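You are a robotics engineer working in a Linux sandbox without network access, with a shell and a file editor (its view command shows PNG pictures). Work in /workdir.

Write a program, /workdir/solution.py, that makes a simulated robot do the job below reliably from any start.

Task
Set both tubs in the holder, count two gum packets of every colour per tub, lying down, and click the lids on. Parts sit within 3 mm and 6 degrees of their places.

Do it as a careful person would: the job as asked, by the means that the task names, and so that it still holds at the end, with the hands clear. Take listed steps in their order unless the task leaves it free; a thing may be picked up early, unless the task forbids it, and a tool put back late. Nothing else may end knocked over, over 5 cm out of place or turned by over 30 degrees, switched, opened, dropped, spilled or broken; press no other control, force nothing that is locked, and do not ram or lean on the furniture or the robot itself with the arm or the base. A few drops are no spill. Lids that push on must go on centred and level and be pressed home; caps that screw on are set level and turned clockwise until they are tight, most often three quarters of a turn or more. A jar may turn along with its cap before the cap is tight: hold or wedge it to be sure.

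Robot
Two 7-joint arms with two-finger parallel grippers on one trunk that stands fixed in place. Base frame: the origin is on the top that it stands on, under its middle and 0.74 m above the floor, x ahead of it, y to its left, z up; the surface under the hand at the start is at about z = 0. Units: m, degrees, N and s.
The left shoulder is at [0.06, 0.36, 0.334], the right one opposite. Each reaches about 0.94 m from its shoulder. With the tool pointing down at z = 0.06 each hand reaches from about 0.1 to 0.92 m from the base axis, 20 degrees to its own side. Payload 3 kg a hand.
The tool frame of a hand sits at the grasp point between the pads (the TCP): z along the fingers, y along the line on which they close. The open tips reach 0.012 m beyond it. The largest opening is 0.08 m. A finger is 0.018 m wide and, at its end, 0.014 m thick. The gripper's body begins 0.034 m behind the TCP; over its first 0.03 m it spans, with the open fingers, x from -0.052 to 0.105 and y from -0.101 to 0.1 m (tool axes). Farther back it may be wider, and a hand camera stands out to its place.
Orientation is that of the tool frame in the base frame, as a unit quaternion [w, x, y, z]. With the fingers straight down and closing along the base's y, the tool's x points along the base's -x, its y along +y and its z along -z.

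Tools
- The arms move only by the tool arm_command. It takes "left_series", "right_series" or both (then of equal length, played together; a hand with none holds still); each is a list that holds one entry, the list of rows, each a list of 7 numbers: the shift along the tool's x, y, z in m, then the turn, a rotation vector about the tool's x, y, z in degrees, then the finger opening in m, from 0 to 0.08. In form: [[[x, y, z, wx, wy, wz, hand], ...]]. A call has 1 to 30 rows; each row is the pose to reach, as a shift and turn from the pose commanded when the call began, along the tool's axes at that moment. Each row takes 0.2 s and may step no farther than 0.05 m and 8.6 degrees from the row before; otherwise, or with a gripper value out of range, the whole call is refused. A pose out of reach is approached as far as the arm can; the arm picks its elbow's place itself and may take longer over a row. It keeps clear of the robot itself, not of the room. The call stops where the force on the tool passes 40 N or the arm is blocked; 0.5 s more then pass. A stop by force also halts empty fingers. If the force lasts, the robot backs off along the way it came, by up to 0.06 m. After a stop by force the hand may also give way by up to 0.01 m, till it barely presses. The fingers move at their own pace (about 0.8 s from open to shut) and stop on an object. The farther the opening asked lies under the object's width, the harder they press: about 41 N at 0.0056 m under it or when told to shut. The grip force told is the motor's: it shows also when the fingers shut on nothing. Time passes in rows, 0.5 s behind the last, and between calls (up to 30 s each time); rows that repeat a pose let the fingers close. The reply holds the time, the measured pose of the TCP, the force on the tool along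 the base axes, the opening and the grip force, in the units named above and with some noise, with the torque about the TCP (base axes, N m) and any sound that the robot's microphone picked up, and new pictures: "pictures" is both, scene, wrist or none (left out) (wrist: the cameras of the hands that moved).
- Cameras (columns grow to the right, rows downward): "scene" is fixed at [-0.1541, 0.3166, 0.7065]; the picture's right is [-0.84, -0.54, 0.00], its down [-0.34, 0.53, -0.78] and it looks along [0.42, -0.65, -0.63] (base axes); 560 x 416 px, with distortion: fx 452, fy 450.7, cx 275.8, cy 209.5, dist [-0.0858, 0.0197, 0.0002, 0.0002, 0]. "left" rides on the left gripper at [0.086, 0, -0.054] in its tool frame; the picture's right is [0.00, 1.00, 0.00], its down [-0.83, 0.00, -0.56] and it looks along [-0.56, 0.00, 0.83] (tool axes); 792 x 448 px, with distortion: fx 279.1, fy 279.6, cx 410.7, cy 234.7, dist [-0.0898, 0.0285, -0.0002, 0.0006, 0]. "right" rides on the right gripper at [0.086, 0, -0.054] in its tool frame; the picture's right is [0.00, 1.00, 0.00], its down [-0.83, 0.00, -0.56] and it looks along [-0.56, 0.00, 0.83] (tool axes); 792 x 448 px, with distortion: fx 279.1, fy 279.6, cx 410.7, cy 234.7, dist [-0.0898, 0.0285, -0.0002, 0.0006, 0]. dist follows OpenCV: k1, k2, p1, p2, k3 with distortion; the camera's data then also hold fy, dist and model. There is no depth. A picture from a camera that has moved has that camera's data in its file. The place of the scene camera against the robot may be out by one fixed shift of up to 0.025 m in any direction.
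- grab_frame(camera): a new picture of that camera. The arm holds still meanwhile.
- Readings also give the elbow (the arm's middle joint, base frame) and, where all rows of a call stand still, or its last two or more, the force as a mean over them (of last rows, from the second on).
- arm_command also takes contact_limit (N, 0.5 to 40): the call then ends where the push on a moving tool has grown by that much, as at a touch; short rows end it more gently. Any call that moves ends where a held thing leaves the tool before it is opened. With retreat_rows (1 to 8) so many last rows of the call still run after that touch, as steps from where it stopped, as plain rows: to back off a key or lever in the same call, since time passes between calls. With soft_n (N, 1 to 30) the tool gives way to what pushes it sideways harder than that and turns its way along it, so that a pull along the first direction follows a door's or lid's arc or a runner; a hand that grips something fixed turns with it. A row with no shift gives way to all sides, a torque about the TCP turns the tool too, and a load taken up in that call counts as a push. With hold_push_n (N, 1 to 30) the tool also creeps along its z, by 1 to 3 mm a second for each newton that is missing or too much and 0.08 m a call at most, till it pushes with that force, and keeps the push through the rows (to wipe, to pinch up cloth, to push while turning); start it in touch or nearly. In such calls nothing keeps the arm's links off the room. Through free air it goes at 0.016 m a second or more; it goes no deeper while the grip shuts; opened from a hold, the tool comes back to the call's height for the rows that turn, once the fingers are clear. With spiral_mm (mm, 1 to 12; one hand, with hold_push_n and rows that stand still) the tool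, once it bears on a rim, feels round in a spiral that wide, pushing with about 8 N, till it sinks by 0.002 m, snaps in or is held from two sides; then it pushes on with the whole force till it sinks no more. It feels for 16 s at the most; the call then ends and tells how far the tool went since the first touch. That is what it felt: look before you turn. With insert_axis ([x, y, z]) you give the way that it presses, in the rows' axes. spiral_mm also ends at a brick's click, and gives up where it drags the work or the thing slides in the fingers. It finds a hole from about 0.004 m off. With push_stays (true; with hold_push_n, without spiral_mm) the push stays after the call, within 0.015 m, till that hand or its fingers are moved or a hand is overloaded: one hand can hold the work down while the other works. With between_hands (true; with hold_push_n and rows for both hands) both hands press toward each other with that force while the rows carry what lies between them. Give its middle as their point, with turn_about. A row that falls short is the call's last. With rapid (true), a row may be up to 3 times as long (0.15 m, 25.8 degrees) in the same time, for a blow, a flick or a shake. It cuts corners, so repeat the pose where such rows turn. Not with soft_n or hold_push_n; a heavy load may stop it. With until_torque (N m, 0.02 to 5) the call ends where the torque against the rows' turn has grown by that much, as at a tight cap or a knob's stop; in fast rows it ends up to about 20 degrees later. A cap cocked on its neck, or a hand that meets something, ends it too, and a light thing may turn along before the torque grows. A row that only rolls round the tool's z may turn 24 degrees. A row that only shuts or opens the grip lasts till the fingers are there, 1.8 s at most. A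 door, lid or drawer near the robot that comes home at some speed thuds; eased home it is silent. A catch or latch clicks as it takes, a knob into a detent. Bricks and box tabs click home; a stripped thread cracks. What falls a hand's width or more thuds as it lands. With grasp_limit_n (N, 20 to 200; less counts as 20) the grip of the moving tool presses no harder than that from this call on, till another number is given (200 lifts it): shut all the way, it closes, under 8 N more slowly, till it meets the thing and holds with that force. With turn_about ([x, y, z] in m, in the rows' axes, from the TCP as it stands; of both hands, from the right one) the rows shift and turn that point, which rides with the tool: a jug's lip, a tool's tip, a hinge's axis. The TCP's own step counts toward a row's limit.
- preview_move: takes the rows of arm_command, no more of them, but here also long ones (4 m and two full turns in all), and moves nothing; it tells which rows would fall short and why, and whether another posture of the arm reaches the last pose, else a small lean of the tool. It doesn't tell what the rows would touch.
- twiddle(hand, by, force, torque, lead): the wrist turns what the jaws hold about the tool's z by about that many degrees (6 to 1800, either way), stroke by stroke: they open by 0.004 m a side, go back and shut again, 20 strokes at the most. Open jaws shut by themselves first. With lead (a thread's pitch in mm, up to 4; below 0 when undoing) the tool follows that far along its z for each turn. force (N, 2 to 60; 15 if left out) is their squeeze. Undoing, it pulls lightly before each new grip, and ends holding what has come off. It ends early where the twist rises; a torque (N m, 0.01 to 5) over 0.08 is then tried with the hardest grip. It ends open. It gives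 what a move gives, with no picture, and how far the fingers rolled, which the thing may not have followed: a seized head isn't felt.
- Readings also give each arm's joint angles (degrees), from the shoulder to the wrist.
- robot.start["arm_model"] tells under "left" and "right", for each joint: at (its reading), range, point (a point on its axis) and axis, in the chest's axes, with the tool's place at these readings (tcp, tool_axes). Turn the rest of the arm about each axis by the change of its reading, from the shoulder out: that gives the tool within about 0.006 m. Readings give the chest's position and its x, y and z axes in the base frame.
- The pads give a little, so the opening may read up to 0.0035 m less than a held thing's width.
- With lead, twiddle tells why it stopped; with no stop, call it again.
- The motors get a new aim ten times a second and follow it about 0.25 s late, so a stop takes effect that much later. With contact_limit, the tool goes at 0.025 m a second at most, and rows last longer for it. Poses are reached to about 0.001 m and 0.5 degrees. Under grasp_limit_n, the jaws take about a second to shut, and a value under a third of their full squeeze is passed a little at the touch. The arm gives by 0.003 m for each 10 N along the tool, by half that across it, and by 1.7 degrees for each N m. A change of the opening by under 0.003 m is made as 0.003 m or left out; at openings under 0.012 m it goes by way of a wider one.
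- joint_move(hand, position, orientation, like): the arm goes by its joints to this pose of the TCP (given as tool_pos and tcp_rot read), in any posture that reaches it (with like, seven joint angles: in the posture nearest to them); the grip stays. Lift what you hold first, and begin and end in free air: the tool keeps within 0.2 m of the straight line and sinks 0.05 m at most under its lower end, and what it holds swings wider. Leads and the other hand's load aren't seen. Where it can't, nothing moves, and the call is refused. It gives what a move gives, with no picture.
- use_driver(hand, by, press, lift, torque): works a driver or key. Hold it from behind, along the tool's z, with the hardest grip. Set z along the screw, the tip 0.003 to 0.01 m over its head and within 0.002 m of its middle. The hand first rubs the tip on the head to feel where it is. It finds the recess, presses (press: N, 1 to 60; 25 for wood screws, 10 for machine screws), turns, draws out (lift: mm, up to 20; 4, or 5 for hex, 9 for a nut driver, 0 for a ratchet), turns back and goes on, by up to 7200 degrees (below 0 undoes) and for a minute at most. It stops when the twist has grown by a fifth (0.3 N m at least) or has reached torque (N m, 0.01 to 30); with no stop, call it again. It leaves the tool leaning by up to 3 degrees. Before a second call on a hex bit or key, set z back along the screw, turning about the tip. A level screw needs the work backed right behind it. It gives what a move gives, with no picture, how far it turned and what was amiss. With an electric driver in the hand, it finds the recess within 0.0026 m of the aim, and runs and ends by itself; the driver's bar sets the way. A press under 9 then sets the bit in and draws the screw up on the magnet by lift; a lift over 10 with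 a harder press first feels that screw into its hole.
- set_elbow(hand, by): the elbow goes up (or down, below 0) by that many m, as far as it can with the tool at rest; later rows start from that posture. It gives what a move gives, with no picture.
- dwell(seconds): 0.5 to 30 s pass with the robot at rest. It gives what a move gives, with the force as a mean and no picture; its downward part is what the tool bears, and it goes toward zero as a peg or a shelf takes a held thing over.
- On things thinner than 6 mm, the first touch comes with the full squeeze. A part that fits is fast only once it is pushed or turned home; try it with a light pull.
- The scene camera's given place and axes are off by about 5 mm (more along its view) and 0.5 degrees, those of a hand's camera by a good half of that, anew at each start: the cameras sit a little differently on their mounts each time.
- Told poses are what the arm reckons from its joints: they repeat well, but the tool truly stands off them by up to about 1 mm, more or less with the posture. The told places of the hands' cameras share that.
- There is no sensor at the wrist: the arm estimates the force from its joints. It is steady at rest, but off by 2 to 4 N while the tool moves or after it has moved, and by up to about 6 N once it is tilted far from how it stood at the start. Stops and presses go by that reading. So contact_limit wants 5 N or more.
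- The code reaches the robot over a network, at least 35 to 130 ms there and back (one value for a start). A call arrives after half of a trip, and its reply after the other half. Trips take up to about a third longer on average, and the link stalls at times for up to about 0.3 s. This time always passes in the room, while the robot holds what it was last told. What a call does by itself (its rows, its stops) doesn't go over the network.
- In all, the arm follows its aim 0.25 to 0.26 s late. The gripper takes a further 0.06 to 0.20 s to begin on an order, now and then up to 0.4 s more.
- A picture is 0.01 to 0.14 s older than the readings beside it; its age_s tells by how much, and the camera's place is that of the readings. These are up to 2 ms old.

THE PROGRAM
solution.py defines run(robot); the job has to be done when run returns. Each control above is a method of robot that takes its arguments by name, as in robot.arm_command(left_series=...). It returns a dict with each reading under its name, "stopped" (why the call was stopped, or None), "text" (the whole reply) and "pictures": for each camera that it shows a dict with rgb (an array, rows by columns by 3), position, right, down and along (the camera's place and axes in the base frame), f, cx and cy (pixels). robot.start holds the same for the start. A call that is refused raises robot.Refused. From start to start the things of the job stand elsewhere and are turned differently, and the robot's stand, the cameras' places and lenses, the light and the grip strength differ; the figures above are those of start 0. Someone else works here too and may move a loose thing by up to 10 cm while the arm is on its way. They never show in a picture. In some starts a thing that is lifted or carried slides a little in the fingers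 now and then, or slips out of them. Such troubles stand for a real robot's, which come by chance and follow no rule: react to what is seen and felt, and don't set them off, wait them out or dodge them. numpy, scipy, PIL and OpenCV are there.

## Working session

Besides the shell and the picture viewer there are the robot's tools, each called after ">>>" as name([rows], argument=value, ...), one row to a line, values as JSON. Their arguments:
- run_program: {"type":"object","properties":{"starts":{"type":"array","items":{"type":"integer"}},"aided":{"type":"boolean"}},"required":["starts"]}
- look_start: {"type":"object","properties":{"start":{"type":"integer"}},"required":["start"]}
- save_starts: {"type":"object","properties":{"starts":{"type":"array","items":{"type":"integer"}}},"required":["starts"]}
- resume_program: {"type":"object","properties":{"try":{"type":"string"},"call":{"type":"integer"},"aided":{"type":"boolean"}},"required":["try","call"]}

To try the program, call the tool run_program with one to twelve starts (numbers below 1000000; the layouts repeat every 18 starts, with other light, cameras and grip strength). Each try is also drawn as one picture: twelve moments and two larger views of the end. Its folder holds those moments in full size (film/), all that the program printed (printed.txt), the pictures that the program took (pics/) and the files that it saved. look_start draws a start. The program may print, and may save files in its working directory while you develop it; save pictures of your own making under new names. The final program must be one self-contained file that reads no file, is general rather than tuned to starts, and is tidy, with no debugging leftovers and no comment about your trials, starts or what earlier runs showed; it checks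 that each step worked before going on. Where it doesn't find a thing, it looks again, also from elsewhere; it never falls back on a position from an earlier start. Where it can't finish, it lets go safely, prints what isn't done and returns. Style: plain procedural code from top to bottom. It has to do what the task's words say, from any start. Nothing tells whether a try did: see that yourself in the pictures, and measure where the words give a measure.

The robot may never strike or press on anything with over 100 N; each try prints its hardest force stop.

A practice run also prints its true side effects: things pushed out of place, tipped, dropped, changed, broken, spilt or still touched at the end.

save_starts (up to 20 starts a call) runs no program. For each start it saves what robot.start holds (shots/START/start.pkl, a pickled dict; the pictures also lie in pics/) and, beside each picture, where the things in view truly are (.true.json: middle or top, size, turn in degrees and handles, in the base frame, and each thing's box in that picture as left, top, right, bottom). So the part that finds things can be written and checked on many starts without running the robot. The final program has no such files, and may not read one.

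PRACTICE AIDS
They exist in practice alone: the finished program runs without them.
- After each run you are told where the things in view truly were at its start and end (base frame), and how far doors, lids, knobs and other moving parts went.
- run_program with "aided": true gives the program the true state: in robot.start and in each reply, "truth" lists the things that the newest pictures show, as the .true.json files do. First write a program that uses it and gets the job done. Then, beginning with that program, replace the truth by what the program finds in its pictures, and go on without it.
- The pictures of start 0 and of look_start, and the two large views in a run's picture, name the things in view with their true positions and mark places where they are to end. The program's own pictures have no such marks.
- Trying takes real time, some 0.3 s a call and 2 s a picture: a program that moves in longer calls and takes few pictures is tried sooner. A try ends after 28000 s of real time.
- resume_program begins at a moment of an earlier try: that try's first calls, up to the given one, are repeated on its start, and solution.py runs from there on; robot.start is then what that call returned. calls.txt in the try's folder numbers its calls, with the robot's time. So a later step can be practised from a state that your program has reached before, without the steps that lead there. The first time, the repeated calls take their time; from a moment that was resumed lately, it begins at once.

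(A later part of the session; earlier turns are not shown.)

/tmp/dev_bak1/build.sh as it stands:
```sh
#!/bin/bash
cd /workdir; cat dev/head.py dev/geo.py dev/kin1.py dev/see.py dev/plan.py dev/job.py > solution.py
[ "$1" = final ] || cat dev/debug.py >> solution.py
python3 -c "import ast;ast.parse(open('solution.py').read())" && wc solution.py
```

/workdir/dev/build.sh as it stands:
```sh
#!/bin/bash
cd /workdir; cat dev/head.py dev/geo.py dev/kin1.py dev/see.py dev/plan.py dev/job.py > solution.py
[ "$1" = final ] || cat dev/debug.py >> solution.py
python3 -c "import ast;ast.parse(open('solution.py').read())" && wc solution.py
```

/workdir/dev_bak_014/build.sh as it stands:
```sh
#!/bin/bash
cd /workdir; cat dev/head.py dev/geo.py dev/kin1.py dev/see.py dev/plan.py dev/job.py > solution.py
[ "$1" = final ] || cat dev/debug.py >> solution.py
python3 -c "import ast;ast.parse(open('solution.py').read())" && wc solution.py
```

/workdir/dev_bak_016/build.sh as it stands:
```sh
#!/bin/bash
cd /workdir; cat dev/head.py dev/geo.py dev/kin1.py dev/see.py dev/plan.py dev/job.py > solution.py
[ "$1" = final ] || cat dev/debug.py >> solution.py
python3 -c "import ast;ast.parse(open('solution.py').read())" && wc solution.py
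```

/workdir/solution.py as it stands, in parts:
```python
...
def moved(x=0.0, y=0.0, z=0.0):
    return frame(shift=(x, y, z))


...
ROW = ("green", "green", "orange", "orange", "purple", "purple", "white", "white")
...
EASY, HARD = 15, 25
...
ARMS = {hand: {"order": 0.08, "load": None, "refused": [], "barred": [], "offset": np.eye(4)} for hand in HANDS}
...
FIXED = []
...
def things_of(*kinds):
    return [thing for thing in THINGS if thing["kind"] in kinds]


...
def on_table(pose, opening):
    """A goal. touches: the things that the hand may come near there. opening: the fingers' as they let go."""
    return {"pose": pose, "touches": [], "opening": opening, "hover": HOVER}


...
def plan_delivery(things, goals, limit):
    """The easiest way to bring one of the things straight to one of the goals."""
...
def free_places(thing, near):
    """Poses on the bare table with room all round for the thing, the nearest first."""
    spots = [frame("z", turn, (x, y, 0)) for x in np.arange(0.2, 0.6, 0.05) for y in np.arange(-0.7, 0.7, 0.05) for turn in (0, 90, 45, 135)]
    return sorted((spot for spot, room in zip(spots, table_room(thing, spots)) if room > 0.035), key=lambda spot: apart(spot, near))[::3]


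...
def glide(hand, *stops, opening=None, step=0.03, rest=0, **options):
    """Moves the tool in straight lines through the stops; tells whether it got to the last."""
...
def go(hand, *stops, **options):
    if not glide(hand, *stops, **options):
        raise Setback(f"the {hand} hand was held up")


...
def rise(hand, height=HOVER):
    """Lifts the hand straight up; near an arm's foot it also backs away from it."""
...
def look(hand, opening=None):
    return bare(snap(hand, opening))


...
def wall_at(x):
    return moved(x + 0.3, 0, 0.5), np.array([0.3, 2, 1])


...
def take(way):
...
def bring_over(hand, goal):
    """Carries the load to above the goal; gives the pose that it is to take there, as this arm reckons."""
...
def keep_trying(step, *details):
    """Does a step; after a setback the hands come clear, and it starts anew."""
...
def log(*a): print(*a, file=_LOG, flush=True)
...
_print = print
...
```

```bash
cd /workdir; cat > dev/exp7.py <<'EOF'

def do_job():
    for hand, arm in ARMS.items():
        x, _, z = arm["aim"][:3, 3]
        raised = moved(z=max(0.42 - z, 0)) @ arm["aim"]
        glide(hand, raised, moved(x=min(0.48 - x, 0)) @ raised)
    FIXED[:] = [wall_at(0.6), (moved(0.6, 0, 0.14), np.array([0.35, 2, 0.14]))]
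    keep_trying(find_everything)
    C = [(25, 0.012), (25, 0.014), (25, 0.018), (200, 0.012), (200, 0.014)]
    rng = np.random.default_rng(); res = {c: [0, 0] for c in C}; t0 = time.time()
    def series():
        packets = [p for p in things_of(*ROW) if p.get("on")]
        spot = free_places(packets[0], moved(0.38, rng.uniform(-0.2, 0.2)))[0]; goal = on_table(spot, 0.028)
        way = plan_delivery(packets[::3], [goal], EASY) or plan_delivery(packets, [goal], HARD)
        if not way: return
        take(way); hand = way["hand"]; hold = ARMS[hand]["load"]["hold"]
        tool = bring_over(hand, goal) @ inv(hold); ARMS[hand]["load"] = None; way["thing"]["pose"] = spot
        c = (25, 0.012); up = moved(z=0.009) @ tool
        for n in range(60):
            go(hand, up, step=0.01 if n else 0.03)
            glide(hand, opening=c[1], rest=1)
            go(hand, up, tool, opening=0.028, step=0.01)
            old, c = c, C[rng.integers(len(C))]
            glide(hand, opening=0, grasp_limit_n=c[0])
            bad = abs(ARMS[hand]["opening"] - 0.007) > 0.002
            res[old][0] += 1; res[old][1] += bad; log("## drop", *old, bad)
            if bad or time.time() - t0 > 2600: break
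        glide(hand, opening=0.028); rise(hand); look(hand)
    for k in range(14):
        if time.time() - t0 < 2500: keep_trying(series)
    _print(res)
    return []
EOF
dev/build.sh; cat dev/exp7.py >> solution.py
```

```text
 1603 10147 80046 solution.py
```

>>> run_program(starts=[10,3,11,14,4,1], aided=true)

```text
start 10: the program ran to its end; ended at 1061 s after 722 calls; force stops 0; side effects: none; picture: runs/019_start10/film.png
truly, at the start (base frame, m): clear gum tub middle [0.482, 0.265, 0.033], turned 39.0 degrees; thick gum packet middle [0.208, -0.293, 0.019], turned -7.0 degrees; thick gum packet middle [0.202, -0.338, 0.019], turned -7.0 degrees; thick gum packet middle [0.28, 0.017, 0.019], turned 25.0 degrees; thick gum packet middle [0.312, 0.133, 0.019], turned 25.0 degrees; thick gum packet middle [0.332, 0.091, 0.019], turned 25.0 degrees; thick gum packet middle [0.351, 0.049, 0.019], turned 25.0 degrees; thick gum packet middle [0.222, 0.142, 0.019], turned 25.0 degrees; thick gum packet middle [0.242, 0.1, 0.019], turned 25.0 degrees; clear gum tub middle [0.432, -0.248, 0.033], turned 5.0 degrees; thick gum packet middle [0.192, -0.43, 0.019], turned -7.0 degrees; thick gum packet middle [0.269, -0.439, 0.019], turned -7.0 degrees; thick gum packet middle [0.285, -0.302, 0.019], turned -7.0 degrees; thick gum packet middle [0.28, -0.347, 0.019], turned -7.0 degrees; thick gum packet middle [0.197, -0.384, 0.019], turned -7.0 degrees; thick gum packet middle [0.275, -0.393, 0.019], turned -7.0 degrees
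truly, at the end (base frame, m): clear gum tub middle [0.482, 0.265, 0.033], turned 39.0 degrees; thick gum packet middle [0.536, 0.1, 0.004], turned 91.0 degrees; thick gum packet middle [0.204, -0.343, 0.019], turned -9.0 degrees; thick gum packet middle [0.2, -0.165, 0.004], turned 0.0 degrees; thick gum packet middle [0.516, 0.148, 0.004], turned 90.0 degrees; thick gum packet middle [0.442, 0.144, 0.004], turned 91.0 degrees; thick gum packet middle [0.448, 0.006, 0.004], turned -172.0 degrees; thick gum packet middle [0.223, 0.142, 0.019], turned 25.0 degrees; thick gum packet middle [0.2, -0.063, 0.004], turned 180.0 degrees; clear gum tub middle [0.432, -0.248, 0.033], turned 5.0 degrees; thick gum packet middle [0.191, -0.434, 0.019], turned -9.0 degrees; thick gum packet middle [0.201, -0.093, 0.004], turned -180.0 degrees; thick gum packet middle [0.448, 0.039, 0.004], turned 0.0 degrees; thick gum packet middle [0.346, 0.239, 0.004], turned 3.0 degrees; thick gum packet middle [0.198, -0.389, 0.019], turned -8.0 degrees; thick gum packet middle [0.201, -0.187, 0.004], turned -178.0 degrees
{(25, 0.012): [34, 4], (25, 0.014): [28, 2], (25, 0.018): [19, 1], (200, 0.012): [20, 1], (200, 0.014): [20, 3]}
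Both tubs are filled and closed.
calls 722 pics 58 real 823s cpu 54s setbacks 0 []

start 3: the program ran to its end; ended at 1230 s after 973 calls; force stops 0; side effects: none; picture: runs/019_start3/film.png
truly, at the start (base frame, m): clear gum tub middle [0.062, 0.151, 0.033], turned -113.0 degrees; thick gum packet middle [0.396, -0.075, 0.019], turned 2.0 degrees; thick gum packet middle [0.398, -0.121, 0.019], turned 2.0 degrees; thick gum packet middle [0.308, 0.259, 0.019], turned -2.0 degrees; thick gum packet middle [0.388, 0.349, 0.019], turned -2.0 degrees; thick gum packet middle [0.387, 0.303, 0.019], turned -2.0 degrees; thick gum packet middle [0.386, 0.257, 0.019], turned -2.0 degrees; thick gum packet middle [0.312, 0.397, 0.019], turned -2.0 degrees; thick gum packet middle [0.31, 0.351, 0.019], turned -2.0 degrees; clear gum tub middle [0.204, -0.35, 0.033], turned -12.0 degrees; thick gum packet middle [0.401, -0.213, 0.019], turned 2.0 degrees; thick gum packet middle [0.479, -0.21, 0.019], turned 2.0 degrees; thick gum packet middle [0.474, -0.072, 0.019], turned 2.0 degrees; thick gum packet middle [0.476, -0.118, 0.019], turned 2.0 degrees; thick gum packet middle [0.399, -0.167, 0.019], turned 2.0 degrees; thick gum packet middle [0.477, -0.164, 0.019], turned 2.0 degrees
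truly, at the end (base frame, m): clear gum tub middle [0.062, 0.151, 0.033], turned -113.0 degrees; thick gum packet middle [0.304, -0.2, 0.011], turned -180.0 degrees; thick gum packet middle [0.303, -0.25, 0.011], turned 0.0 degrees; thick gum packet middle [0.308, 0.259, 0.019], turned -2.0 degrees; thick gum packet middle [0.388, 0.349, 0.019], turned -2.0 degrees; thick gum packet middle [0.387, 0.303, 0.019], turned -2.0 degrees; thick gum packet middle [0.386, 0.257, 0.019], turned -2.0 degrees; thick gum packet middle [0.312, 0.397, 0.019], turned -2.0 degrees; thick gum packet middle [0.31, 0.351, 0.019], turned -2.0 degrees; clear gum tub middle [0.204, -0.35, 0.033], turned -12.0 degrees; thick gum packet middle [0.401, -0.214, 0.019], turned 2.0 degrees; thick gum packet middle [0.433, 0.209, 0.004], turned 45.0 degrees; thick gum packet middle [0.251, -0.112, 0.004], turned -180.0 degrees; thick gum packet middle [0.307, -0.163, 0.004], turned 174.0 degrees; thick gum packet middle [0.459, 0.0, 0.011], turned 180.0 degrees; thick gum packet middle [0.477, -0.166, 0.019], turned 2.0 degrees
{(25, 0.012): [45, 1], (25, 0.014): [38, 0], (25, 0.018): [40, 0], (200, 0.012): [37, 0], (200, 0.014): [45, 2]}
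Both tubs are filled and closed.
calls 973 pics 40 real 907s cpu 84s setbacks 0 []

start 11: the program ran to its end; ended at 521 s after 328 calls; force stops 0; side effects: none; picture: runs/019_start11/film.png
truly, at the start (base frame, m): clear gum tub middle [0.403, 0.188, 0.033], turned 33.0 degrees; thick gum packet middle [0.268, -0.247, 0.019], turned -7.0 degrees; thick gum packet middle [0.263, -0.293, 0.019], turned -7.0 degrees; thick gum packet middle [0.17, 0.142, 0.019], turned -8.0 degrees; thick gum packet middle [0.261, 0.222, 0.019], turned -8.0 degrees; thick gum packet middle [0.254, 0.176, 0.019], turned -8.0 degrees; thick gum packet middle [0.248, 0.131, 0.019], turned -8.0 degrees; thick gum packet middle [0.191, 0.279, 0.019], turned -8.0 degrees; thick gum packet middle [0.184, 0.233, 0.019], turned -8.0 degrees; clear gum tub middle [0.194, -0.029, 0.033], turned 40.0 degrees; thick gum packet middle [0.252, -0.384, 0.019], turned -7.0 degrees; thick gum packet middle [0.329, -0.394, 0.019], turned -7.0 degrees; thick gum packet middle [0.346, -0.257, 0.019], turned -7.0 degrees; thick gum packet middle [0.34, -0.303, 0.019], turned -7.0 degrees; thick gum packet middle [0.257, -0.339, 0.019], turned -7.0 degrees; thick gum packet middle [0.335, -0.348, 0.019], turned -7.0 degrees
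truly, at the end (base frame, m): clear gum tub middle [0.403, 0.188, 0.033], turned 33.0 degrees; thick gum packet middle [0.268, -0.248, 0.019], turned -7.0 degrees; thick gum packet middle [0.263, -0.293, 0.019], turned -7.0 degrees; thick gum packet middle [0.448, -0.138, 0.004], turned 0.0 degrees; thick gum packet middle [0.501, -0.288, 0.004], turned 180.0 degrees; thick gum packet middle [0.411, -0.197, 0.004], turned -46.0 degrees; thick gum packet middle [0.248, 0.132, 0.019], turned -8.0 degrees; thick gum packet middle [0.191, 0.28, 0.019], turned -8.0 degrees; thick gum packet middle [0.184, 0.234, 0.019], turned -8.0 degrees; clear gum tub middle [0.194, -0.029, 0.033], turned 40.0 degrees; thick gum packet middle [0.252, -0.385, 0.019], turned -7.0 degrees; thick gum packet middle [0.329, -0.394, 0.019], turned -7.0 degrees; thick gum packet middle [0.441, 0.037, 0.004], turned 0.0 degrees; thick gum packet middle [0.34, -0.303, 0.019], turned -7.0 degrees; thick gum packet middle [0.257, -0.339, 0.019], turned -7.0 degrees; thick gum packet middle [0.335, -0.348, 0.019], turned -7.0 degrees
{(25, 0.012): [12, 2], (25, 0.014): [7, 1], (25, 0.018): [9, 2], (200, 0.012): [12, 0], (200, 0.014): [9, 0]}
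Both tubs are filled and closed.
calls 328 pics 36 real 544s cpu 135s setbacks 0 []

start 14: the program ran to its end; ended at 1043 s after 742 calls; force stops 0; side effects: none; picture: runs/019_start14/film.png
truly, at the start (base frame, m): clear gum tub middle [0.42, 0.092, 0.033], turned 30.0 degrees; thick gum packet middle [0.25, -0.317, 0.019], turned 0.0 degrees; thick gum packet middle [0.25, -0.363, 0.019], turned 0.0 degrees; thick gum packet middle [0.241, 0.109, 0.019], turned 0.0 degrees; thick gum packet middle [0.319, 0.201, 0.019], turned 0.0 degrees; thick gum packet middle [0.319, 0.155, 0.019], turned 0.0 degrees; thick gum packet middle [0.319, 0.109, 0.019], turned 0.0 degrees; thick gum packet middle [0.241, 0.247, 0.019], turned 0.0 degrees; thick gum packet middle [0.241, 0.201, 0.019], turned 0.0 degrees; clear gum tub middle [0.37, -0.106, 0.033], turned -156.0 degrees; thick gum packet middle [0.251, -0.455, 0.019], turned 0.0 degrees; thick gum packet middle [0.329, -0.455, 0.019], turned 0.0 degrees; thick gum packet middle [0.328, -0.317, 0.019], turned 0.0 degrees; thick gum packet middle [0.328, -0.363, 0.019], turned 0.0 degrees; thick gum packet middle [0.251, -0.409, 0.019], turned 0.0 degrees; thick gum packet middle [0.329, -0.409, 0.019], turned 0.0 degrees
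truly, at the end (base frame, m): clear gum tub middle [0.42, 0.092, 0.033], turned 30.0 degrees; thick gum packet middle [0.502, 0.203, 0.011], turned 90.0 degrees; thick gum packet middle [0.25, -0.364, 0.019], turned 0.0 degrees; thick gum packet middle [0.319, 0.201, 0.019], turned 0.0 degrees; thick gum packet middle [0.319, 0.155, 0.019], turned 0.0 degrees; thick gum packet middle [0.414, 0.202, 0.004], turned -88.0 degrees; thick gum packet middle [0.241, 0.247, 0.019], turned 0.0 degrees; thick gum packet middle [0.241, 0.201, 0.019], turned 0.0 degrees; clear gum tub middle [0.37, -0.106, 0.033], turned -156.0 degrees; thick gum packet middle [0.251, -0.456, 0.019], turned 0.0 degrees; thick gum packet middle [0.329, -0.456, 0.019], turned 0.0 degrees; thick gum packet middle [0.386, 0.304, 0.004], turned -90.0 degrees; thick gum packet middle [0.44, 0.203, 0.004], turned -89.0 degrees; thick gum packet middle [0.251, -0.41, 0.019], turned 0.0 degrees; thick gum packet middle [0.329, -0.41, 0.019], turned 0.0 degrees; thick gum packet middle [0.319, 0.247, 0.019], turned 0.0 degrees
{(25, 0.012): [44, 1], (25, 0.014): [32, 0], (25, 0.018): [26, 1], (200, 0.012): [29, 0], (200, 0.014): [26, 1]}
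Both tubs are filled and closed.
calls 742 pics 33 real 913s cpu 162s setbacks 0 []

start 4: the program ran to its end; ended at 471 s after 312 calls; force stops 0; side effects: none; picture: runs/019_start4/film.png
truly, at the start (base frame, m): clear gum tub middle [0.588, 0.257, 0.033], turned 28.0 degrees; thick gum packet middle [0.294, -0.197, 0.019], turned -13.0 degrees; thick gum packet middle [0.283, -0.242, 0.019], turned -13.0 degrees; thick gum packet middle [0.184, 0.182, 0.019], turned -29.0 degrees; thick gum packet middle [0.297, 0.225, 0.019], turned -29.0 degrees; thick gum packet middle [0.274, 0.185, 0.019], turned -29.0 degrees; thick gum packet middle [0.252, 0.145, 0.019], turned -29.0 degrees; thick gum packet middle [0.251, 0.303, 0.019], turned -29.0 degrees; thick gum packet middle [0.228, 0.263, 0.019], turned -29.0 degrees; clear gum tub middle [0.416, 0.022, 0.033], turned -107.0 degrees; thick gum packet middle [0.262, -0.332, 0.019], turned -13.0 degrees; thick gum packet middle [0.338, -0.349, 0.019], turned -13.0 degrees; thick gum packet middle [0.369, -0.215, 0.019], turned -13.0 degrees; thick gum packet middle [0.359, -0.26, 0.019], turned -13.0 degrees; thick gum packet middle [0.273, -0.287, 0.019], turned -13.0 degrees; thick gum packet middle [0.349, -0.305, 0.019], turned -13.0 degrees
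truly, at the end (base frame, m): clear gum tub middle [0.588, 0.257, 0.033], turned 28.0 degrees; thick gum packet middle [0.294, -0.197, 0.019], turned -13.0 degrees; thick gum packet middle [0.283, -0.242, 0.019], turned -13.0 degrees; thick gum packet middle [0.184, 0.182, 0.019], turned -29.0 degrees; thick gum packet middle [0.297, 0.225, 0.019], turned -29.0 degrees; thick gum packet middle [0.274, 0.185, 0.019], turned -29.0 degrees; thick gum packet middle [0.252, 0.145, 0.019], turned -29.0 degrees; thick gum packet middle [0.251, 0.303, 0.019], turned -29.0 degrees; thick gum packet middle [0.228, 0.263, 0.019], turned -29.0 degrees; clear gum tub middle [0.416, 0.022, 0.033], turned -107.0 degrees; thick gum packet middle [0.262, -0.332, 0.019], turned -13.0 degrees; thick gum packet middle [0.338, -0.349, 0.019], turned -13.0 degrees; thick gum packet middle [0.443, -0.15, 0.011], turned 0.0 degrees; thick gum packet middle [0.359, -0.26, 0.019], turned -13.0 degrees; thick gum packet middle [0.273, -0.287, 0.019], turned -13.0 degrees; thick gum packet middle [0.349, -0.305, 0.019], turned -13.0 degrees
{(25, 0.012): [13, 0], (25, 0.014): [16, 0], (25, 0.018): [14, 0], (200, 0.012): [7, 0], (200, 0.014): [10, 0]}
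Both tubs are filled and closed.
calls 312 pics 24 real 587s cpu 243s setbacks 0 []

start 1: the program ran to its end; ended at 433 s after 225 calls; force stops 0; side effects: none; picture: runs/019_start1/film.png
truly, at the start (base frame, m): clear gum tub middle [0.426, 0.146, 0.033], turned -165.0 degrees; thick gum packet middle [0.256, -0.291, 0.019], turned 36.0 degrees; thick gum packet middle [0.283, -0.328, 0.019], turned 36.0 degrees; thick gum packet middle [0.226, 0.19, 0.019], turned 2.0 degrees; thick gum packet middle [0.3, 0.285, 0.019], turned 2.0 degrees; thick gum packet middle [0.302, 0.239, 0.019], turned 2.0 degrees; thick gum packet middle [0.304, 0.193, 0.019], turned 2.0 degrees; thick gum packet middle [0.221, 0.328, 0.019], turned 2.0 degrees; thick gum packet middle [0.222, 0.282, 0.019], turned 2.0 degrees; clear gum tub middle [0.495, -0.058, 0.033], turned -81.0 degrees; thick gum packet middle [0.338, -0.402, 0.019], turned 36.0 degrees; thick gum packet middle [0.401, -0.356, 0.019], turned 36.0 degrees; thick gum packet middle [0.319, -0.245, 0.019], turned 36.0 degrees; thick gum packet middle [0.346, -0.282, 0.019], turned 36.0 degrees; thick gum packet middle [0.311, -0.365, 0.019], turned 36.0 degrees; thick gum packet middle [0.373, -0.319, 0.019], turned 36.0 degrees
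truly, at the end (base frame, m): clear gum tub middle [0.426, 0.146, 0.033], turned -165.0 degrees; thick gum packet middle [0.257, -0.292, 0.019], turned 36.0 degrees; thick gum packet middle [0.284, -0.329, 0.019], turned 36.0 degrees; thick gum packet middle [0.226, 0.19, 0.019], turned 2.0 degrees; thick gum packet middle [0.3, 0.285, 0.019], turned 2.0 degrees; thick gum packet middle [0.302, 0.239, 0.019], turned 2.0 degrees; thick gum packet middle [0.304, 0.193, 0.019], turned 2.0 degrees; thick gum packet middle [0.221, 0.328, 0.019], turned 2.0 degrees; thick gum packet middle [0.222, 0.282, 0.019], turned 2.0 degrees; clear gum tub middle [0.495, -0.058, 0.033], turned -81.0 degrees; thick gum packet middle [0.338, -0.403, 0.019], turned 36.0 degrees; thick gum packet middle [0.455, -0.241, 0.004], turned -1.0 degrees; thick gum packet middle [0.319, -0.245, 0.019], turned 36.0 degrees; thick gum packet middle [0.403, -0.187, 0.004], turned 180.0 degrees; thick gum packet middle [0.311, -0.366, 0.019], turned 36.0 degrees; thick gum packet middle [0.374, -0.32, 0.019], turned 36.0 degrees
{(25, 0.012): [7, 0], (25, 0.014): [7, 1], (25, 0.018): [4, 1], (200, 0.012): [7, 0], (200, 0.014): [10, 0]}
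Both tubs are filled and closed.
calls 225 pics 27 real 541s cpu 199s setbacks 0 []
```

```bash
cd /workdir; ls; ls dev; wc -l dev/head.py dev/geo.py dev/kin1.py dev/see.py dev/plan.py dev/job.py dev/debug.py; cat dev/build.sh; cat dev/head.py dev/geo.py
```

```text
dev
dev_bak_014
dev_bak_016
pics
runs
shots
solution.py
start0
v
build.sh
debug.py
ed.py
exp1.py
exp2.py
exp3.py
exp4.py
exp5.py
exp6.py
exp7.py
exp_base.py
geo.py
head.py
job.py
kin.py
kin1.py
lay.py
ld.py
lg
mkq.py
mont.py
plan.py
probe1.py
rows.py
rows2.py
sb.py
see.py
see0.py
t1.py
t10.py
t11.py
t12.py
t13.py
t14.py
t15.py
t16.py
t17.py
t18.py
t19.py
t2.py
t20.py
t21.py
t3.py
t4.py
t5.py
t6.py
t7.py
t8.py
t9.py
t_col.py
t_col2.py
t_dims.py
t_dims2.py
t_dims3.py
t_kin.py
t_pad.py
t_pad2.py
tubtrace.py
u.py
    7 dev/head.py
  161 dev/geo.py
   50 dev/kin1.py
  307 dev/see.py
  380 dev/plan.py
  605 dev/job.py
   93 dev/debug.py
 1603 total
#!/bin/bash
cd /workdir; cat dev/head.py dev/geo.py dev/kin1.py dev/see.py dev/plan.py dev/job.py > solution.py
[ "$1" = final ] || cat dev/debug.py >> solution.py
python3 -c "import ast;ast.parse(open('solution.py').read())" && wc solution.py
import heapq

import cv2
import numpy as np
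from numpy.linalg import inv, norm
from scipy.optimize import least_squares
from scipy.spatial.transform import Rotation


# ---------------------------------------------------------------- poses and shapes

def frame(axis="z", degrees=0.0, shift=(0, 0, 0)):
    angle = np.radians(np.asarray(degrees, float))
    pose = np.zeros(angle.shape + (4, 4)) + np.eye(4)
    i, j = {"x": (1, 2), "y": (2, 0), "z": (0, 1)}[axis]
    pose[..., i, i] = pose[..., j, j] = np.cos(angle)
    pose[..., j, i] = np.sin(angle)
    pose[..., i, j] = -np.sin(angle)
    pose[..., :3, 3] = shift
    return pose


def moved(x=0.0, y=0.0, z=0.0):
    return frame(shift=(x, y, z))


def down(z, turn=0.0, pitch=0.0, roll=0.0, x=0.0, y=0.0):
    """A tool pose with the fingers pointing down, or leaning from there by pitch and roll."""
    return frame("z", turn, (x, y, z)) @ frame("y", 180 + pitch) @ frame("x", roll)


def apply(pose, points):
    return np.asarray(points) @ pose[:3, :3].T + pose[:3, 3]


def nudge(change):
    """A change of pose, given as a shift in mm and a rotation vector in degrees."""
    pose = moved(*np.asarray(change[:3]) / 1000)
    pose[:3, :3] = cv2.Rodrigues(np.radians(np.asarray(change[3:], float)))[0]
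    return pose


def difference(start, end):
    """The nudge that leads from one pose to the other."""
    change = inv(start) @ end
    return np.r_[change[:3, 3] * 1000, Rotation.from_matrix(change[:3, :3]).as_rotvec(degrees=True)]


def between(start, end, count):
    return [start @ nudge(difference(start, end) * k / count) for k in range(1, count + 1)]


def apart(a, b):
    return float(np.linalg.norm((a - b)[:2, 3]))


def turned_like(pose, other):
    """All the things look the same after half a turn: the one of the two poses that is nearer to the other."""
    return pose if pose[:3, 0] @ other[:3, 0] >= 0 else pose @ frame("z", 180)


def block(length, width, low, high, corner=0.0):
    turn = np.radians((0, 30, 60, 90) if corner else (0,))
    arc = np.c_[length / 2 - corner + corner * np.cos(turn), width / 2 - corner + corner * np.sin(turn)]
    return np.array([(x * i, y * j, z) for x, y in arc for i in (1, -1) for j in (1, -1) for z in {low, high}])


def corners(box):
    pose, half = box
    return apply(pose, block(2 * half[0], 2 * half[1], -half[2], half[2]))


# ---------------------------------------------------------------- the robot's build

HANDS = ("right", "left")
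OTHER = {"left": "right", "right": "left"}
ARM_FOOT = {"left": np.array([0.06, 0.36, 0.001]), "right": np.array([0.06, -0.36, 0.001])}
LINK_A = (0, 0, 0, 0.0825, -0.0825, 0, 0.088)
LINK_D = (0.333, 0, 0.316, 0, 0.384, 0, 0)
LINK_TWIST = (0, -90, 90, 90, -90, 90, 90)
WRIST_TO_TCP = 0.207
JOINT_SIGN = {"left": np.array([-1, 1, -1, -1, -1, -1, -1]), "right": np.array([1, 1, 1, -1, 1, -1, 1])}
JOINT_ZERO = {"left": np.array([0, 0, 0, 0, 0, 180, -45]), "right": np.array([0, 0, 0, 0, 0, 180, 45])}
JOINT_LOW = np.array([-164, -99, -164, 6, -164, -33, -209])
JOINT_HIGH = np.array([164, 99, 164, 174, 164, 179, 119])
PARKED = np.array([-150.0, 4, 50, 130, 3, 47, -10])

# Balls that cover the robot: (link,) middle, radius. Those of the feet include the room that the robot keeps from them.
ARM_BALLS = np.array([
    (1, 0, -0.06, 0, 0.065), (1, 0, -0.02, -0.07, 0.06), (1, 0, 0, -0.12, 0.06), (1, 0, 0, -0.16, 0.06),
    (2, 0, 0, 0.06, 0.065), (2, 0, -0.07, 0.03, 0.06), (2, 0, -0.15, 0, 0.06),
    (3, 0, 0, -0.08, 0.06), (3, 0.04, 0.03, -0.03, 0.06), (3, 0.0825, 0.055, 0, 0.06),
    (4, 0, 0, 0.055, 0.06), (4, -0.04, 0.04, 0.03, 0.06), (4, -0.0825, 0.09, 0, 0.06),
    (5, 0, 0, -0.23, 0.06), (5, 0, 0.04, -0.17, 0.05), (5, 0, 0.07, -0.11, 0.04), (5, 0, 0.08, -0.055, 0.045), (5, 0, 0.075, 0, 0.055),
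    (6, 0, 0, 0, 0.055), (6, 0.045, 0, 0, 0.05), (6, 0.088, 0.035, 0, 0.05), (6, 0.088, -0.02, 0, 0.05), (7, 0, 0, 0.075, 0.047),
    (8, 0, -0.07, -0.09, 0.03), (8, 0, 0, -0.09, 0.03), (8, 0, 0.07, -0.09, 0.03), (8, 0.087, 0, -0.056, 0.02)])
UPPER_ARM, FOREARM = slice(0, 7), slice(15, None)
HAND_BALLS = np.array([(x, y, -0.046, 0.012) for x in (-0.011, 0.011) for y in np.linspace(-0.09, 0.09, 15)]
                      + [(0, y, z, 0.033) for z in (-0.075, -0.115) for y in np.linspace(-0.07, 0.07, 6)]
                      + [(0.087, 0, -0.056, 0.022), (0.066, 0, -0.08, 0.016), (0.046, 0, -0.1, 0.016)])
FINGER_BALLS = np.array([(x, y, z, r) for x in (-0.003, 0.003) for y, z, r in ((0.007, 0.005, 0.007), (0.009, -0.008, 0.009), (0.013, -0.023, 0.012))])
FOOT_BALLS = np.array([(foot[0] + x, foot[1], z, r) for foot in ARM_FOOT.values() for x, z, r in (
    (0.002, 0.01, 0.104), (0.002, 0.04, 0.104), (0.002, 0.07, 0.097), (0.002, 0.1, 0.097), (0.002, 0.13, 0.079),
    (0, 0.16, 0.056), (0, 0.19, 0.056), (0, 0.22, 0.056), (-0.07, 0.05, 0.09))])
PALM = np.array([(0, y, -0.04) for y in np.linspace(-0.05, 0.05, 5)])
FOOT_TOPS = np.array([(*foot[:2], 0.15) for foot in ARM_FOOT.values()])
MAST_BOXES = [(moved(0, 0.003, 0.06), np.array([0.045, 0.045, 0.06])), (moved(-0.01, 0.003, 0.13), np.array([0.088, 0.028, 0.022])),
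              (frame("y", -11.7, (-0.088, 0.01, 0.55)), np.array([0.025, 0.025, 0.45]))]
FOOT_BOXES = [(moved(foot[0] + x, foot[1], z), half) for foot in ARM_FOOT.values()
              for x, z, half in ((-0.04, 0.02, (0.113, 0.09, 0.02)), (0, 0.17, (0.06, 0.06, 0.17)))]
CAMERA = (0.086, 0, -0.054)
OPEN_PAD = np.array([(x, y, z) for x in (-9.45, 9.45) for y in (41, 48.93) for z in (-4.85, 9.1)]) / 1000
FINGER_PROFILE = ((0, 0.0105), (0.011, 0.0105), (0.027, -0.036), (0.002, -0.036), (0, -0.006))


# ---------------------------------------------------------------- the things of the job
# A thing's frame lies under its middle, with x along its length.

ROW = ("green", "green", "orange", "orange", "purple", "purple", "white", "white")
POCKETS = (moved(0.052, 0, 0.008), moved(-0.052, 0, 0.008))
HOLDER_TABS = np.array([0.134, 0.012, 0.02])
SLOTS = [frame("z", 90, (x, y, 0.0085)) for x in (-0.069, -0.023, 0.023, 0.069) for y in (-0.039, 0.039)]
PACKET_LIFT = 0.013
# The order in which the packets go in, and the strokes along the tub (mm) with which each pushes the others into the row.
FILLING = [ROW[k] for k in (0, 1, 2, 7, 6, 5, 3, 4)]
STROKES = ((5.5,), (-5.5, 8.3), (-5.5, 8.3), (-5.5, 8.3, -8.3), (5.5, -8.3), (5.5, -8.3), (5.5, -8.3, 5.3), (-5.5,))
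SWING = 0.35
LID_ON_TUB = moved(z=0.0585)
CARD_FACE = np.array([(x, y, z) for x, z in ((-0.06, 0.001), (0.087, 0.266)) for y in (0.21, -0.21)])
CARD_FOOT = np.r_[CARD_FACE[:2], CARD_FACE[:2] + (0.196, 0, 0)]
PACKET = np.r_[block(0.04, 0.001, 0.001, 0.02), block(0.032, 0.005, 0.002, 0.019), block(0.025, 0.0076, 0.004, 0.017)]
CLUTTER_HEIGHT = 0.16
WORK_AREA = (-0.04, 0.72, -0.95, 1.15)

# look, levels, quantile, window, band: how a thing shows on a chart of the table. outlines: its shapes, each with the
# step in colour from outside to inside. least: how well it has to fit.
MODELS = {
    "card": {"size": (0.12, 0.42, 0.266), "look": "card", "levels": (0.005,), "quantile": 0.3, "band": 0.04, "least": 0.42,
             "sides": 3, "yaws": np.arange(-12, 12.1, 2), "reaches": (14, 8, 4, 2), "outlines": [(CARD_FACE, (-6, -6, 3))]},
    "rack": {"size": (0.188, 0.146, 0.014), "look": "wood", "levels": (0.01,), "quantile": 0.5, "band": 0.04, "least": 0.45, "close": 0.45,
             "outlines": [(np.r_[block(0.188, 0.146, 0, 0.008), block(0.188, 0.128, 0, 0.014)], (10, 10, 0))]},
    "holder": {"size": (0.212, 0.086, 0.02), "look": "wood", "levels": (0.012,), "quantile": 0.5, "band": 0.03, "least": 0.45, "close": 0.45,
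               "outlines": [(block(0.212, 0.086, 0, 0.02), (10, 10, 0))]},
    "lid": {"size": (0.078, 0.058, 0.016), "look": "red", "levels": (0.014,), "quantile": 0.5, "band": 0.009, "least": 0.48, "close": 0.5,
            "outlines": [(block(0.078, 0.058, 0.0075, 0.0155, 0.005), (2, 0, 0)), (block(0.06, 0.04, 0.016, 0.016), (-2, 0, 0))]},
    "tub": {"size": (0.078, 0.058, 0.066), "look": "clear", "levels": (0.005, 0.06), "quantile": 0.35, "window": 0.25, "band": 0.025,
            "least": 0.25, "close": 0.4, "turns": (0, 90), "reaches": (14, 8, 4, 2), "outlines": [(block(0.078, 0.058, 0, 0.066, 0.004), (-15, -15, 0))]},
    "clutter": {"size": (0.03, 0.03), "look": "odd", "levels": (0.02,), "quantile": 0.3, "window": 0.4},
    **{colour: {"size": (0.046, 0.008, 0.021), "look": colour, "levels": (0.004, 0.017), "quantile": 0.3, "band": 0.004, "least": 0.35, "close": 0.28,
                "outlines": [(PACKET, edge)]}
       for colour, edge in (("green", (-2, 0, 0)), ("orange", (0, 2, 0)), ("purple", (0, -2.5, 0)), ("white", (-4, -6, 0)))},
}
ON_TABLE = (30, 30, 0, 0, 0, 20)
SIDEWAYS = (0, 1, 0, 0, 0, 1)
SURVEYS = ((0.36, 22), (0.3, 35), (0.42, 10))
HOVER = 0.14
READY = 0.034
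SLID = ("lid", "rack")
EASY, HARD = 15, 25

# What the program has found out so far.
LINK = {}
ARMS = {hand: {"order": 0.08, "load": None, "refused": [], "barred": [], "offset": np.eye(4)} for hand in HANDS}
MOUNT = {}
UNBENT = {}
TABLE_TONE = {}
THINGS = []
FIXED = []
```

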